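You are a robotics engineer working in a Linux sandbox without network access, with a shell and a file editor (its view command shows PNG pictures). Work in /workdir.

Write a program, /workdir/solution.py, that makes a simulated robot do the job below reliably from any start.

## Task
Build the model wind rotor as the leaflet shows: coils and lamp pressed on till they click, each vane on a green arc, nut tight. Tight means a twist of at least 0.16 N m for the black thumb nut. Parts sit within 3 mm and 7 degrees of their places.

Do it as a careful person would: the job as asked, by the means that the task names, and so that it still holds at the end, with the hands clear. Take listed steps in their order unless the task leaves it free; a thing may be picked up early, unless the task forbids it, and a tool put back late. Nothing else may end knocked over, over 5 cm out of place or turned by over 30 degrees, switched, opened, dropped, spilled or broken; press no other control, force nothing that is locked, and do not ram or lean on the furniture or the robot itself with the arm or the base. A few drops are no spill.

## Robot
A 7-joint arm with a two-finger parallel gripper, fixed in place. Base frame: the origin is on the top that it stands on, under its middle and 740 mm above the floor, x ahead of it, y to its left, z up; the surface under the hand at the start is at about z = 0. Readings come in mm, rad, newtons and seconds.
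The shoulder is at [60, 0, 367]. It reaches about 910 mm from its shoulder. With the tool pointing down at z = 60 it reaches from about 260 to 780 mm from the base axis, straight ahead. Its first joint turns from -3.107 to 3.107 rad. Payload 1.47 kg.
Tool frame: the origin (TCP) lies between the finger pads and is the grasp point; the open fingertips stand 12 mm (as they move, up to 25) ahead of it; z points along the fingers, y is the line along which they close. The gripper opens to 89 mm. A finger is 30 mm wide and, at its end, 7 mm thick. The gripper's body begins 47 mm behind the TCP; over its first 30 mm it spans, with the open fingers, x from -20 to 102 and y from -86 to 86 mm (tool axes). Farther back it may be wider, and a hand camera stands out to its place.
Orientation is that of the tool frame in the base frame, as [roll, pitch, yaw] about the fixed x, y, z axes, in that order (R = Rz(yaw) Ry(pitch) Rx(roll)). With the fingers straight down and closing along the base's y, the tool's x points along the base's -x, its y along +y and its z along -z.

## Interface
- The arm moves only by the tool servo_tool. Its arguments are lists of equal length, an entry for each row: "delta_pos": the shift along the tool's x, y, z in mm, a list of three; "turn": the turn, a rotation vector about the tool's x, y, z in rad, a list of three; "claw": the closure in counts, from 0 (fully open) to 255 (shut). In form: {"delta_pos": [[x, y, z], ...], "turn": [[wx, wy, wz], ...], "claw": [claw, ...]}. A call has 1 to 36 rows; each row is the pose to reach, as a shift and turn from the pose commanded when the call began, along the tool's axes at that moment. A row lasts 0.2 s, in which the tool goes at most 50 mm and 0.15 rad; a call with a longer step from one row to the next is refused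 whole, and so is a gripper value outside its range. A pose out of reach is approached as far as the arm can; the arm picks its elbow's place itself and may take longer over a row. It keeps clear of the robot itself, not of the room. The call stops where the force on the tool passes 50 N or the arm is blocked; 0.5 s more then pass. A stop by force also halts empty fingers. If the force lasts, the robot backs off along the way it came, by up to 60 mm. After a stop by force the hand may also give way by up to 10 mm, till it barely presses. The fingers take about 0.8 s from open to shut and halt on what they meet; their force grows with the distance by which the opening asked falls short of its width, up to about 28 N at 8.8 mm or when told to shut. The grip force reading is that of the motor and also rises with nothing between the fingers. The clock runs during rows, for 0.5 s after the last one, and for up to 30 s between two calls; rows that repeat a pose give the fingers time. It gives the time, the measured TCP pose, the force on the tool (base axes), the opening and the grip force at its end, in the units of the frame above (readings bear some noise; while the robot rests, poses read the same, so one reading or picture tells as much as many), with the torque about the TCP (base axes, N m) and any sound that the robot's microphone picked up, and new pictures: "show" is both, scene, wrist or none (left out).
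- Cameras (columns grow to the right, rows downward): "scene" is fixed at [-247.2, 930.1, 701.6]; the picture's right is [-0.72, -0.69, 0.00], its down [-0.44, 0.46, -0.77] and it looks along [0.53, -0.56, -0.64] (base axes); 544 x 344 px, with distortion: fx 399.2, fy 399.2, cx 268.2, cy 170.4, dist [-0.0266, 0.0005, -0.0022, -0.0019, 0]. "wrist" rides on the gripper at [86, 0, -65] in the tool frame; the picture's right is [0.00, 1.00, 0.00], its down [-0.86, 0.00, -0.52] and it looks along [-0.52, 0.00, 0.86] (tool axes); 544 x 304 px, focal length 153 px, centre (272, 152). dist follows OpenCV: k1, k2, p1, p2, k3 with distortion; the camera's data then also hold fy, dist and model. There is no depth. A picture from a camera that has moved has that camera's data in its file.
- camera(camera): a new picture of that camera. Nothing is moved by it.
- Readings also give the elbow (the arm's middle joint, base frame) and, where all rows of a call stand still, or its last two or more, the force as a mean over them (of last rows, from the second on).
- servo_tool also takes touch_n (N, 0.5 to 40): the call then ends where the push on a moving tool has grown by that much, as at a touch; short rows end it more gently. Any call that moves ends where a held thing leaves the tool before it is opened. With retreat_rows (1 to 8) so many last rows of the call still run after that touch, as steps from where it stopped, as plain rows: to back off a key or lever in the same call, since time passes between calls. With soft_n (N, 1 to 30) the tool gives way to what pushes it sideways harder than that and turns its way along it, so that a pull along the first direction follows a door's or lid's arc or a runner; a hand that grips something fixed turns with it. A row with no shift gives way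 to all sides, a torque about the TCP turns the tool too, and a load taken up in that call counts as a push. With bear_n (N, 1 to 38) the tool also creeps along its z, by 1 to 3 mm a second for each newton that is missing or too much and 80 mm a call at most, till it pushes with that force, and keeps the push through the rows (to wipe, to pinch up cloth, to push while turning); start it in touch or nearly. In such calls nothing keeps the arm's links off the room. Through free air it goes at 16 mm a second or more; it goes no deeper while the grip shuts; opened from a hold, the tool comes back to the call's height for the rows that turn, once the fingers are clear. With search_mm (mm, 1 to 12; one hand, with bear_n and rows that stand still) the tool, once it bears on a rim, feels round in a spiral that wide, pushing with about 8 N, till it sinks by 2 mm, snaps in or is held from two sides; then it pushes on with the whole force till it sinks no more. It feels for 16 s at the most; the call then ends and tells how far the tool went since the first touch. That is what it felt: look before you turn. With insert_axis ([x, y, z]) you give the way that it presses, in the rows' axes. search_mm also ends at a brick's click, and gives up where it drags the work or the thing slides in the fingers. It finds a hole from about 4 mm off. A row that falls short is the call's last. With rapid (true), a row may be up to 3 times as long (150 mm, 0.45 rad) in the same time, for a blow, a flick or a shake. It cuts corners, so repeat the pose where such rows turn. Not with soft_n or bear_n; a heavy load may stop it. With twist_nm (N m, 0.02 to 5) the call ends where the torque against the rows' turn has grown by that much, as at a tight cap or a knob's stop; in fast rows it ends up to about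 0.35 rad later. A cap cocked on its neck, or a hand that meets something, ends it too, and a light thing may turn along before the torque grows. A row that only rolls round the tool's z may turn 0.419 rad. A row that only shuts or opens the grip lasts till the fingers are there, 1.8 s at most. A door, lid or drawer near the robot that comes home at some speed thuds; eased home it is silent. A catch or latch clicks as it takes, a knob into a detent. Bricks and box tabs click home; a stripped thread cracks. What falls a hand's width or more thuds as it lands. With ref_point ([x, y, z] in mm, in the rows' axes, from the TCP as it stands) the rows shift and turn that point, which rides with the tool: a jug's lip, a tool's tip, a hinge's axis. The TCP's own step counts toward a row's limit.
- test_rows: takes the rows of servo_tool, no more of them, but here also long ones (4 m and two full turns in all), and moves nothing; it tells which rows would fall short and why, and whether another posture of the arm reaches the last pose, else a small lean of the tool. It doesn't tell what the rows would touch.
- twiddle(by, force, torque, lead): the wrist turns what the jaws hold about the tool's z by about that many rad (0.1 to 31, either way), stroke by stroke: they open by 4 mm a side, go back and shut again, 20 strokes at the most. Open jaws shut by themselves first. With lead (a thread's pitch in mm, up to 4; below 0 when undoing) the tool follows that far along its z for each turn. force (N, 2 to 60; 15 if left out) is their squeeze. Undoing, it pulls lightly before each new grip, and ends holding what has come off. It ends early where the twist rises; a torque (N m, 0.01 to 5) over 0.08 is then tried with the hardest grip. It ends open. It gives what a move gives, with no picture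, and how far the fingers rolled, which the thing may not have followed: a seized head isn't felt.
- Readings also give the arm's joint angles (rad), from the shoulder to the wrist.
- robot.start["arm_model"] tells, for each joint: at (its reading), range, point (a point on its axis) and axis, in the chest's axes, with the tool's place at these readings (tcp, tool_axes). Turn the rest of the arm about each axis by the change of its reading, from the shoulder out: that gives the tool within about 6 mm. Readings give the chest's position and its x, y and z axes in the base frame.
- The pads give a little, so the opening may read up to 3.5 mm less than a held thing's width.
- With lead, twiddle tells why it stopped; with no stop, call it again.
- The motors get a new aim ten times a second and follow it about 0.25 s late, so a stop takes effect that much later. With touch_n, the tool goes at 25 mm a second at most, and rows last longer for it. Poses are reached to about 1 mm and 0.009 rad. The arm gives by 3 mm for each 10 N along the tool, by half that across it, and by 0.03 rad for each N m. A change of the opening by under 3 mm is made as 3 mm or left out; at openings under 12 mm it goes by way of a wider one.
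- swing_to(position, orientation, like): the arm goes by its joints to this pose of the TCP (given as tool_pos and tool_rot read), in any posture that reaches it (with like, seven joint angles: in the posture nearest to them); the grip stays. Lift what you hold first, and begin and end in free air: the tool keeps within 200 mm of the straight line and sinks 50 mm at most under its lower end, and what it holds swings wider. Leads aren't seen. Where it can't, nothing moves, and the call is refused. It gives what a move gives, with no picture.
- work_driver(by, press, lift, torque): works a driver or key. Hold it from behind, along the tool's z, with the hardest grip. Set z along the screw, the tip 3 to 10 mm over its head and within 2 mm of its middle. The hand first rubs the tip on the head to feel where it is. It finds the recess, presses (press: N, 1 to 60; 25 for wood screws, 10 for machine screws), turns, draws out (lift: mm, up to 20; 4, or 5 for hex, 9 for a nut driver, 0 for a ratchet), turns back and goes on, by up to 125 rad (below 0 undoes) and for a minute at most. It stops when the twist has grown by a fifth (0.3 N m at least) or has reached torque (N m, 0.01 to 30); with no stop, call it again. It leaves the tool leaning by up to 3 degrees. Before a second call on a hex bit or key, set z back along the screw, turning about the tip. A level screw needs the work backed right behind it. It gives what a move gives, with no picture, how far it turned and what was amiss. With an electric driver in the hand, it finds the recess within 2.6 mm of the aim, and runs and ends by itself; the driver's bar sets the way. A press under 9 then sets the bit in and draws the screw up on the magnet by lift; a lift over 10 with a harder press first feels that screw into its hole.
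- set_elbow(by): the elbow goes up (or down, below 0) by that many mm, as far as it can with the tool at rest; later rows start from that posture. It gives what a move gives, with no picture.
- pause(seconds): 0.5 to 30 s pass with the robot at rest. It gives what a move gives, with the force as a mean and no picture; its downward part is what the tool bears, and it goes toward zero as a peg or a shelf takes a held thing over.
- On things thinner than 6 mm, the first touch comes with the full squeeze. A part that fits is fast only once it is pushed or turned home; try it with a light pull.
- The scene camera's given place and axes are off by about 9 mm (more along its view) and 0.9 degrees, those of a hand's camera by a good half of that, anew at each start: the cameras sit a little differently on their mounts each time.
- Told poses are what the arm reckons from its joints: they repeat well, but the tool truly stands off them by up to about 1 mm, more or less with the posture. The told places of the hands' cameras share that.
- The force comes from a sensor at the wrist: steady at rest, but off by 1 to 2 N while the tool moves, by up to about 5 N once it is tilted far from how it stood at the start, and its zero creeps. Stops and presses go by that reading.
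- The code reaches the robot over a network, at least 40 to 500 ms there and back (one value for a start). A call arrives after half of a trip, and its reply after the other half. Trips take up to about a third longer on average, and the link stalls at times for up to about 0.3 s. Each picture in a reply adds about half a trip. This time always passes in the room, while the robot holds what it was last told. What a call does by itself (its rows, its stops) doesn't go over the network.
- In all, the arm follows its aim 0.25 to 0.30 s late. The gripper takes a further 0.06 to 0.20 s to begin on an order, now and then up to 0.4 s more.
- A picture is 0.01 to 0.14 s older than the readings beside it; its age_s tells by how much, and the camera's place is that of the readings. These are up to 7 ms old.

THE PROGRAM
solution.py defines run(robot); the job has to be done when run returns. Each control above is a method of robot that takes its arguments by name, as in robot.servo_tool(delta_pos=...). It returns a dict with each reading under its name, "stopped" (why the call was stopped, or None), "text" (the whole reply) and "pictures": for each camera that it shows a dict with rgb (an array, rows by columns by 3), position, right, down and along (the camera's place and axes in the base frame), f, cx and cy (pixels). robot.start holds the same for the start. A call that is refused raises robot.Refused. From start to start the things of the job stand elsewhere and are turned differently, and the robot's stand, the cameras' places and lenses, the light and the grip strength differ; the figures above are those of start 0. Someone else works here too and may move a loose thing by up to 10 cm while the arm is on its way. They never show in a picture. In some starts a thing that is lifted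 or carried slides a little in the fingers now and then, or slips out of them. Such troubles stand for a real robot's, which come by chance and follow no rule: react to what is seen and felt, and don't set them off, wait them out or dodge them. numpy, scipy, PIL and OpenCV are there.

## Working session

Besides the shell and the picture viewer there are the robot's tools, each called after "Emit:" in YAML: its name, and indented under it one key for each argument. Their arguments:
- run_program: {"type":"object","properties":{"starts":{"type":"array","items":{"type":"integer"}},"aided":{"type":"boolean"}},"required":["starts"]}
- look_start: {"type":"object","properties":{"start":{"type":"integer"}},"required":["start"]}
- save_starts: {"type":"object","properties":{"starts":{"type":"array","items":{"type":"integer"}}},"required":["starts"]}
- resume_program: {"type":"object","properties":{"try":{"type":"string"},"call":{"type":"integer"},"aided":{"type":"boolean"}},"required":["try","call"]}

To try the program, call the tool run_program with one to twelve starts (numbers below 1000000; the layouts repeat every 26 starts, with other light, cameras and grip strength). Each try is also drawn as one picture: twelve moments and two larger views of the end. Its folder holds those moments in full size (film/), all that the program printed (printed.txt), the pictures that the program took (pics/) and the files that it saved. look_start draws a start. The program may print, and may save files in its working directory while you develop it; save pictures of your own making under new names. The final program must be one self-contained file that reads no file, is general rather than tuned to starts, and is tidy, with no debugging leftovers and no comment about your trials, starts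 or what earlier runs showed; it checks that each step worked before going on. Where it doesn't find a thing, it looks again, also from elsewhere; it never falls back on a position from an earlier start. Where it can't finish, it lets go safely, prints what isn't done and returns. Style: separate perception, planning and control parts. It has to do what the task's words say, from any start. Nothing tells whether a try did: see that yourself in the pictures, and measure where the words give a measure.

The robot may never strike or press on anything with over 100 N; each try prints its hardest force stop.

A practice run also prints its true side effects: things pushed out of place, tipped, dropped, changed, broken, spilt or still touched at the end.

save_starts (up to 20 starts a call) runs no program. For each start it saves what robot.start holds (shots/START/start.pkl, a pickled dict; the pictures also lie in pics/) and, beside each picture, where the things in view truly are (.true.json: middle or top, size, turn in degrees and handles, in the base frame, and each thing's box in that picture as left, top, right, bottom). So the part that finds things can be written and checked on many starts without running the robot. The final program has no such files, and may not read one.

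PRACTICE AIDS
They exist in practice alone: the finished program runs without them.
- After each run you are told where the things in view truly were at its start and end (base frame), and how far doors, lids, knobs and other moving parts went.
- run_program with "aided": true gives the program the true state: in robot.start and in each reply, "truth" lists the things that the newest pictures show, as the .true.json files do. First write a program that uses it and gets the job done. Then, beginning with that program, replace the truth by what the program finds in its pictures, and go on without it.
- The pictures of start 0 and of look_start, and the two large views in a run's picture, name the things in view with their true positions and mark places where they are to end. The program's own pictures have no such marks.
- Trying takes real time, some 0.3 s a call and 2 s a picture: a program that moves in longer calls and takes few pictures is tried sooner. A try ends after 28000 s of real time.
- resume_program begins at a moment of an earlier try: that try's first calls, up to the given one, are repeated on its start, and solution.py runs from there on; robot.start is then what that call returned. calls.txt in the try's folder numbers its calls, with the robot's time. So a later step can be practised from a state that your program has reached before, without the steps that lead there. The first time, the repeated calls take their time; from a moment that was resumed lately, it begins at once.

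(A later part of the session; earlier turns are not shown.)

```bash
cd /workdir; export OMP_NUM_THREADS=1; cat dev/moves.py | head -30; cat dev/why.py; cat dev/lib.py; cat src/dbg.py
```

```text
# moves.py run start name... : when the named things moved
import pickle,sys,numpy as np
L=pickle.load(open(f'/workdir/runs/{int(sys.argv[1]):03d}_start{sys.argv[2]}/log.pkl','rb'))
for key in sys.argv[3:]:
    last={}
    for i,l in enumerate(L):
        for t in l['truth'] or []:
            if key in t['name']:
                v=np.r_[t['centre'],t['yaw'],t['tilt']]; n=t['name']
                if n not in last or abs(v-last[n][0]).max()>0.6: print(n,'|',last.get(n,[0,''])[1],'->',i,l['tag'],l['step'],v); last[n]=[v,i]
                last[n][1]=i
# why.py points.pkl step shape : why no grasp
exec(open('/workdir/dev/lib.py').read()); import collections
NM={v.name:v for v in list(globals().values()) if isinstance(v,Shape)}
sc=DBG.scene(pickle.load(open(sys.argv[1],'rb'))[int(sys.argv[2])]); sh=NM[sys.argv[3]]
for t in sc.loose(sh):
    print(t.middle,'r',apart(t.middle,SHOULDER),'axis',t.pose[:3,2],'y',t.pose[:3,1],'covered',sc.covers(t))
    for th,grips,goal,sk in [([t],GRIPS[sh],None,13)]+list(detours(sc,[t])):
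        G=all_grasps(t,grips,sk); C=collections.Counter(); 
        for g in G:
            r=[DBG.nearest(sc,g.above(d),g.opening,None,[t]) for d in (.7,8,25,50)]; bad=[x for x in r if x=='ik' or x!='ok' and float(x.split()[-1])<.3]
            C[bad[0].rsplit(' ',1)[0] if bad else 'shut' if taking_effort(sc,g)==math.inf else 'closed' if not sc.is_open(g.above(45),g.opening) else 'OK' if not goal or any(goal.ranked(sc,Thing(sh,inverse(g.grip.pose)),g.grip.width+PLAY)) else 'noplace']+=1
            if C['OK']>3: break
        print(len(G),goal and len(goal.seats),dict(C))
import pickle,sys,glob,time
sys.path.insert(0,'/workdir/dev')
_f=['a_geometry','dbg']+sorted(g[13:-3] for g in glob.glob('/workdir/src/[b-z]_*.py'))
for _n in _f: exec(compile(open(f'/workdir/src/{_n}.py').read(),f'/workdir/src/{_n}.py','exec'))
def load(run,s): return pickle.load(open(f'/workdir/runs/{run:03d}_start{s}/log.pkl','rb'))
def sheet(ims,n,name='a'):
    ims=list(ims)
    while len(ims)%n: ims.append(ims[0]*0)
    cv2.imwrite(f'/workdir/v/{name}.png',np.vstack([np.hstack(ims[i:i+n]) for i in range(0,len(ims),n)])[...,::-1])
def swivel(q):
    e,w,T=arm_chain(q); a=unit(w-SHOULDER); up=unit(EZ-a*a[2]); e=e-SHOULDER
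    return math.atan2(e@np.cross(a,up),e@up)
SETS=[(11,s) for s in (2,6,16,25)]+[(12,s) for s in (26,27,29,31,34,37,38,43)]
SH=dict(base=BASE,bearing=BEARING,magnet=DISC,white=WHITE_PLATE,green=GREEN_PLATE,tube=TUBE,collar=COLLAR,coil=COIL,nut=NUT,lamp=LAMP); SH['rotor vane']=VANE; SH['vane board']=VANE_BOARD
def shape_of(name):
    for k,s in SH.items():
        if k in name: return s
def getviews(run,s):
    L=load(run,s); cam=Camera(L[0],L[0]['pose']); V=[]
    for i,l in enumerate(L):
        v=View(cam,l,l['opening']); v.tag=l['tag']; v.truth=l['truth']; v.i=i; V.append(v)
    return cam,V
def truths(V):
    T={}
    for v in V:
        for t in v.truth or []: T.setdefault((t['name'],tuple(t['centre'])),t)
    return list(T.values())
def flat_thing(t): return Thing(shape_of(t['name']),flat_pose(at_height(t['centre'],t['foot_top_z'][0]),t['yaw']*DEG))
def crop(v,thing,size=200,label='',dots=True,pad=5,others=(),gamma=.7):
    u=v.project(carry(thing.pose,thing.shape.points)); lo,hi=u.min(0).clip(0,544)-pad,u.max(0).clip(0,[544,304])+pad; c=(lo+hi)/2; s=size/(hi-lo).max()
    im=cv2.warpAffine(v.rgb,np.array([[s,0,size/2-s*c[0]],[0,s,size/2-s*c[1]]]),(size,size),flags=cv2.INTER_CUBIC)
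    im=(255*(im.clip(0,255)/255.)**gamma).astype('u1')
    if dots:
        for p in v.project(v.outline(thing,others)[0]):
            x,y=np.round((p-c)*s+size/2).astype(int)
            if 0<=x<size and 0<=y<size: im[y:y+1+(size>250),x:x+1+(size>250)]=(255,0,255)
    cv2.putText(im,label,(2,12),0,.4,(255,255,0)); return im
NM={v.name:v for v in list(globals().values()) if isinstance(v,Shape)}
def worlds():
    W={s%26:[Thing(NM[n],p) for n,p in r[1]] for s,r in pickle.load(open('/workdir/dev/stock.pkl','rb')).items() if s!=25}
    for f in sorted(glob.glob('/workdir/runs/*/points.pkl')):
        P=pickle.load(open(f,'rb'))
        if 1 in P and len(P[1]['things'])>=21: W[int(f.split('start')[1].split('/')[0].split('_')[0])%26]=DBG.scene(P[1]).things
    return W
def points(run,s): return pickle.load(open(f'/workdir/runs/{run:03d}_start{s}/points.pkl','rb'))


class DBG:  #DBG
    trial = None  #DBG
    log, tag, time, truth, stock, resume, points, lines = [], '', 0, None, [], None, {}, []  #DBG
    @staticmethod  #DBG
    def reply(r):  #DBG
        keys = ('time', 'tool_', 'ft_', 'torque', 'opening', 'gripper_f', 'joint', 'elbow', 'chest', 'mean f', 'stops so', 'hardest press')  #DBG
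        DBG.time = r.get('time', 0)  #DBG
        if DBG.time > 3200 or DBG.points and DBG.time > DBG.points[list(DBG.points)[-1]]['time'] + 900: raise RuntimeError('CAP')  #DBG
        extra = [l[:330] for l in r.get('text', '').split('\n') if l and not l.startswith(keys) and 'as was asked' not in l]  #DBG
        if extra: DBG.say('    >', extra)  #DBG
    @staticmethod  #DBG
    def picture(arm, r):  #DBG
        pic = dict(r['pictures']['wrist']); DBG.truth = r.get('truth')  #DBG
        pic.update(tag=DBG.tag, pose=arm.pose, q=arm.joints, opening=arm.opening, truth=r.get('truth'), time=DBG.time, step=max(DBG.points, default=0)); DBG.log.append(pic)  #DBG
    @staticmethod  #DBG
    def note(**k):  #DBG
        if DBG.log: DBG.log[-1].update(k)  #DBG
    @staticmethod  #DBG
    def error(thing):  #DBG
        key = {'vane': 'rotor vane', 'white plate': 'white', 'green plate': 'green'}.get(thing.shape.name, thing.shape.name)  #DBG
        t = min([t for t in DBG.truth or [] if key in t['name']], key=lambda t: norm(thing.middle - t['centre']), default=None)  #DBG
        if not t: return ''  #DBG
        per = {'vane': 180, 'base': 360, 'white plate': 90, 'green plate': 90, 'magnet disc': 90}.get(thing.shape.name)  #DBG
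        return 'ERR%s' % np.round(thing.middle - t['centre'], 1) + (' yaw %.1f' % wrap(yaw_of(thing.pose) / DEG - t['yaw'], per) if per else '') + ' tilt %d' % t['tilt']  #DBG
    @staticmethod  #DBG
    def nearest(sc, pose, op, load=None, ign=()):  #DBG
        if posture(pose) is None: return 'ik'  #DBG
        bodies = [Thing(hand_shape(round(op)), pose)] + ([Thing(load.shape, pose @ load.pose)] if load else [])  #DBG
        g = min((h.gap(t, 30), h.shape.name[:1] + '-' + t.shape.name[:6]) for t in sc.things if t not in ign for h in bodies); c = sc.clearance(pose, op, load, 30, ign)  #DBG
        return 'ok' if c >= 30 else 'arm %.0f' % c if c < g[0] - .1 and g[0] > 0 else '%s %.1f' % (g[1], g[0])  #DBG
    @staticmethod  #DBG
    def why(sc, a, b, op, load):  #DBG
        return [([int(p[2, 3]) for _, p in sc.exits(x, op, load)] or [DBG.nearest(sc, p, op, load) for p in column(x, (0, 23, 45, 90))], posture(x)) for x in (a, b)]  #DBG
    @staticmethod  #DBG
    def say(*a):  #DBG
        DBG.lines.append(' '.join(' '.join(str(np.round(x, 2) if isinstance(x, (float, np.floating)) else np.round(x, 1) if isinstance(x, np.ndarray) else x).split()) for x in (DBG.time, '#%d' % (len(DBG.log) - 1)) + a))  #DBG
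    @staticmethod  #DBG
    def checkpoint(job, k, name):  #DBG
        import copy; DBG.say('=====', k, name)  #DBG
        DBG.points[k] = copy.deepcopy(dict(step=k, time=DBG.time, camera=vars(job.camera), claw=job.arm.claw, aim=job.arm.aim, things=[dict(pose=t.pose, shape=t.shape.name, carrier=t.carrier and job.scene.things.index(t.carrier)) for t in job.scene.things[2:]]))  #DBG
    @staticmethod  #DBG
    def restore(job):  #DBG
        s = DBG.resume  #DBG
        if not s: return 0  #DBG
        job.camera = Camera.__new__(Camera); vars(job.camera).update(s['camera']); job.arm.claw, job.arm.aim = s['claw'], s['aim']  #DBG
        job.scene = DBG.scene(s)  #DBG
        return s['step']  #DBG
    @staticmethod  #DBG
    def scene(s):  #DBG
        scene = Scene(); names = {v.name: v for v in list(globals().values()) if isinstance(v, Shape)}  #DBG
        scene.things += [Thing(names[t['shape']], t['pose']) for t in s['things']]  #DBG
        for a, t in zip(scene.things[2:], s['things']): a.carrier = scene.all(BASE)[0] if t.get('built_in') else t.get('carrier') and scene.things[t['carrier']]  #DBG
        return scene  #DBG
    @staticmethod  #DBG
    def save():  #DBG
        import pickle; pickle.dump(DBG.log, open('log.pkl', 'wb')); pickle.dump(DBG.points, open('points.pkl', 'wb')); open('say.txt', 'w').write('\n'.join(DBG.lines) + '\n')  #DBG
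np.set_printoptions(precision=2, suppress=True, linewidth=170)  #DBG
```

```bash
cd /workdir; export OMP_NUM_THREADS=1; for r in 20 21 23 25 26; do for d in runs/0${r}_start*; do echo -n "${d##*/}: "; awk '/===== 14/{on=1} /===== 15/{on=0} on && $3=="sink" && $4=="-2"{s=$0; sub(/^[^\[]*\[/,"",s); sub(/\].*/,"",s); n=split(s,a," "); printf "%s ", a[n]} on && /SETBACK/{printf "| "}' $d/say.txt | cut -c1-250; echo; done; done
```

```text
020_start15: 
020_start18: 
020_start19: -0.7 

020_start20: 
020_start21: 
020_start40: 
021_start22: 
021_start41: 
021_start51: 
021_start57: 
021_start60: 
021_start66: 
023_start103: 
023_start74: 
023_start78: | | | -0.2 5.8 5.6 5.7 5.5 5.1 3.3 -0. -0.6 5.2 5. 5.3 5.1 -0.5 -0.9 

023_start79: 
023_start80: 2.6 -0.6 

023_start81: 
023_start82: -0.8 

023_start84: | 

025_start103: 
025_start79: 
025_start85: 
025_start87: 
025_start88: 4.7 4.7 4.7 4.7 -0.9 

025_start89: -0.7 

025_start90: 
025_start91: 
026_start100: 
026_start101: 
026_start102: 3.1 3.1 6.6 3.7 -1. 

026_start104: 
026_start86: | | | 3.6 3.6 5. 5. -0.6 7.5 7.1 6.8 6.6 6.8 6.6 6.9 6.7 6.8 6.5 6.8 6.6 6.9 6.7 6.6 6.3 6.8 6.7 7.5 7. 6.6 6.4 6.9 6.7 6.8 6.5 | 6.9 6.5 6.7 6.5 6.6 6.4 6.8 6.8 7.2 6.9 6.6 6.3 6.8 6.6 6.8 6.5 7. 6.8 7.2 7.1 6.6 6.4 

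026_start94: 5.8 5.8 5.8 5.9 5.5 5.6 10.9 5.7 5.7 5.5 5.8 5.9 5.8 5.7 | 5.3 5.3 5.2 5.1 5.5 5.5 5.3 5.3 5.3 5.3 5.1 5.1 5. 3.7 | | | | 

026_start95: 9. 9. 11.7 8.9 9. 9. 8.9 8.9 8.9 8.9 8.8 8.7 7.5 6.1 | 

026_start99: 2.3 2.5 -0.7 
```

```bash
cd /workdir; export OMP_NUM_THREADS=1; for r in 21 23 25 26; do for d in runs/0${r}_start*; do echo -n "${d##*start}: "; awk '/===== 14/{on=1} /===== 15/{on=0} on && ($3=="sink"||$3=="search"){s=$0; sub(/^[^\[]*\[/,"",s); sub(/\].*/,"",s); n=split(s,a," "); printf "%s%s ", substr($3,2,1), a[n]} on && $3=="load"{printf "(L %s %s) ", $(NF-2), $NF} on && /refit white/{printf "(W %s) ", $(NF-2)}  on && /SETBACK/{printf "| "}' $d/say.txt | cut -c1-200|tr -d '\n'; echo; done; done | grep -v ": $"; grep -A22 "^1420" runs/026_start94/say.txt | tail -22| cut -c1-150
```

```text
41: (L -0.4 0) (W -0.3) i41.3 e-1. (W -0.3) 
57: (L 0.4 0) (W -0.8) i27.6 e-1.6 (W -0.7) 
60: (L -0.1 0) (W -0.9) i41.1 e-0.7 (W -0.7) 
66: (L -0.2 0) (W -0.0) i26.9 e-1.4 (W -1.0) 
74: (L -0.4 0) (W -2.0) i28.2 e-0.5 (W -1.2) 
78: | (W -20.8) | (W 1.3) | (W -0.5) (L -2.0 179) i-0.2 (L -0.2 180) (W -0.1) i5.8 i5.6 i5.7 i5.5 i5.1 i3.3 i-0. (W -0.0) (L 0.1 2) i-0.6 (L -6.0 5) (W -0.2) i5.2 i5. i5.3 i5.1 i-0.5 (W -0.4) (L 0.3 1) (W
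80: (L 0.1 0) (W 0.8) i41.8 e3.3 i2.6 i-0.6 (W 0.8) 
81: (L 0.1 0) (W 1.4) i40.9 e27. i26.3 e1.1 (W 1.3) 
82: (L 0.4 0) (W 0.9) i9.8 i-0.8 (W -0.1) 
84: | (L 0.3 0) (W 0.1) i34.9 e21.8 i21.3 e-1. (W -0.0) 
103: (L 0.3 0) (W -1.6) i41.3 e-0.7 (W -1.0) 
79: (L -0.2 0) (W -1.3) i28.1 e-0.4 (W -0.7) 
85: (L 0.1 0) (W -0.7) i27.9 e21.7 i21.2 e-1. (W -1.2) 
87: (L 0.2 0) (W 0.3) i27.5 e-1. (W 0.3) 
88: (L -0.3 0) (W 2.6) i27. e4.7 i4.7 i4.7 i4.7 i4.7 i-0.9 (W 2.4) 
89: (L -0.4 0) (W 0.6) i10.9 i-0.7 (W 0.6) 
90: (L -0.5 0) (W -1.6) i27.6 e-0.9 (W -1.6) 
91: (L -0.3 0) (W -2.1) i41. e-0.5 (W -1.4) 
100: (L -0.6 0) (W 1.6) i27.8 e-0.7 (W 0.6) 
102: (L -0.1 0) (W 0.9) i40.8 e3.1 i3.1 i3.1 i6.6 i3.7 i-1. (W 0.9) 
104: (L 0.2 0) (W 1.2) i41. e-1.1 (W 1.7) 
86: | (W -0.3) | (W 0.7) | (W -2.0) (L -0.1 90) i0.6 (L 4.9 0) i3.6 i3.6 i5. i5. i-0.6 (L -0.1 1) (W -0.5) i7.5 i7.1 i6.8 i6.6 i6.8 i6.6 i6.9 i6.7 i6.8 i6.5 i6.8 i6.6 i6.9 i6.7 i6.6 i6.3 i6.8 i6.7 i7.5 i7
94: (L 0.3 0) (W 0.2) i9.9 i5.8 i5.8 i5.8 i5.9 i5.5 i5.6 i10.9 i5.7 i5.7 i5.5 i5.8 i5.9 i5.8 i5.7 | (W 0.2) (L -5.7 26) (L -5.2 0) (W 0.2) i28.4 e5.3 i5.3 i5.3 i5.2 i5.1 i5.5 i5.5 i5.3 i5.3 i5.3 i5.3 i5.1
95: (L -0.6 0) (W 2.3) i10.3 i9. i9. i11.7 i8.9 i9. i9. i8.9 i8.9 i8.9 i8.9 i8.8 i8.7 i7.5 i6.1 | (W -1.2) (L 5.4 27) (L -0.4 2) (W -1.2) i41.9 e-0.5 (W -0.9) 
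99: (L 0.2 0) (W -1.0) i41.9 e2.3 i2.3 i2.5 i-0.7 (W -0.5) 
1424.8 #121 sink 10.1 True [-0.7 -0.3 9.9] [-1.1 -0.9 -1.5]
1426.5 #121 sink -2 False [1.1 0. 5.8] [-1.5 -0.7 -0.1]
1428.0 #121 sink -2 False [1. 0. 5.8] [-1.3 -0.7 -0.1]
1433.9 #121 sink -2 False [0.3 0.3 5.8] [-1.5 -1.2 0.5]
1435.4 #121 sink -2 False [0. 0.2 5.9] [-0.9 -1. 0.5]
1439.6 #121 sink -2 False [0.1 0.1 5.5] [-1.1 -1.1 0.1]
1441.1 #121 sink -2 False [0.4 0.1 5.6] [-1.1 -1. 0. ]
1446.5 #121 sink -2 False [ 0. -0. 10.9] [ 0.2 -0.3 -1.2]
1448.7 #121 sink -2 False [-0.2 0.1 5.7] [-1. -1.1 0.6]
1453.0 #121 sink -2 False [ 0.5 -0.1 5.7] [-0.8 -1.1 0.7]
1454.4 #121 sink -2 False [ 0. -0. 5.5] [-0.3 -0.4 0.1]
1460.3 #121 sink -2 False [ 0.3 -0.1 5.8] [-1. -1.2 0.2]
1461.6 #121 sink -2 False [ 0.1 -0.4 5.9] [ 0.3 0.1 -0.2]
1466.0 #121 sink -2 False [-0.1 -0.1 5.8] [-1. -1. -0.1]
1467.5 #121 sink -2 False [ 0.1 -0.1 5.7] [-1. -1.1 0. ]
1467.5 #121 SETBACK the green plate didn't go on the vanes' pins
1488.3 #123 track vane board 0.38 0.59 [ 0.6 0.7 -0. ] 
1488.3 #123 refit vane board 0.7 0.7 [-0. -0.2 -0. ] 0.0 
1488.3 #123 refit base 0.55 0.61 [-0. 0.2 -0. ] -0.0 ERR[-0.1 0. 0.5] yaw -0.3 tilt 0
1488.3 #123 refit white plate 0.0 0.0 [0. 0. 0.] 0.0 ERR[-0.2 0.4 0. ] yaw 0.2 tilt 0
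1488.3 #123 load [44, 44, 0, 0] [ 0.1 1.3 -0. ] [-0.6 0.3 0.9] ERR[-0.2 -0.1 0.2] yaw -5.7 tilt 26
1504.4 #124 load [52, 52, 0, 0] [-0.1 -0.1 0.1] [-0. -0.1 0.4] ERR[-0.1 -0. 0.5] yaw -5.2 tilt 0
```

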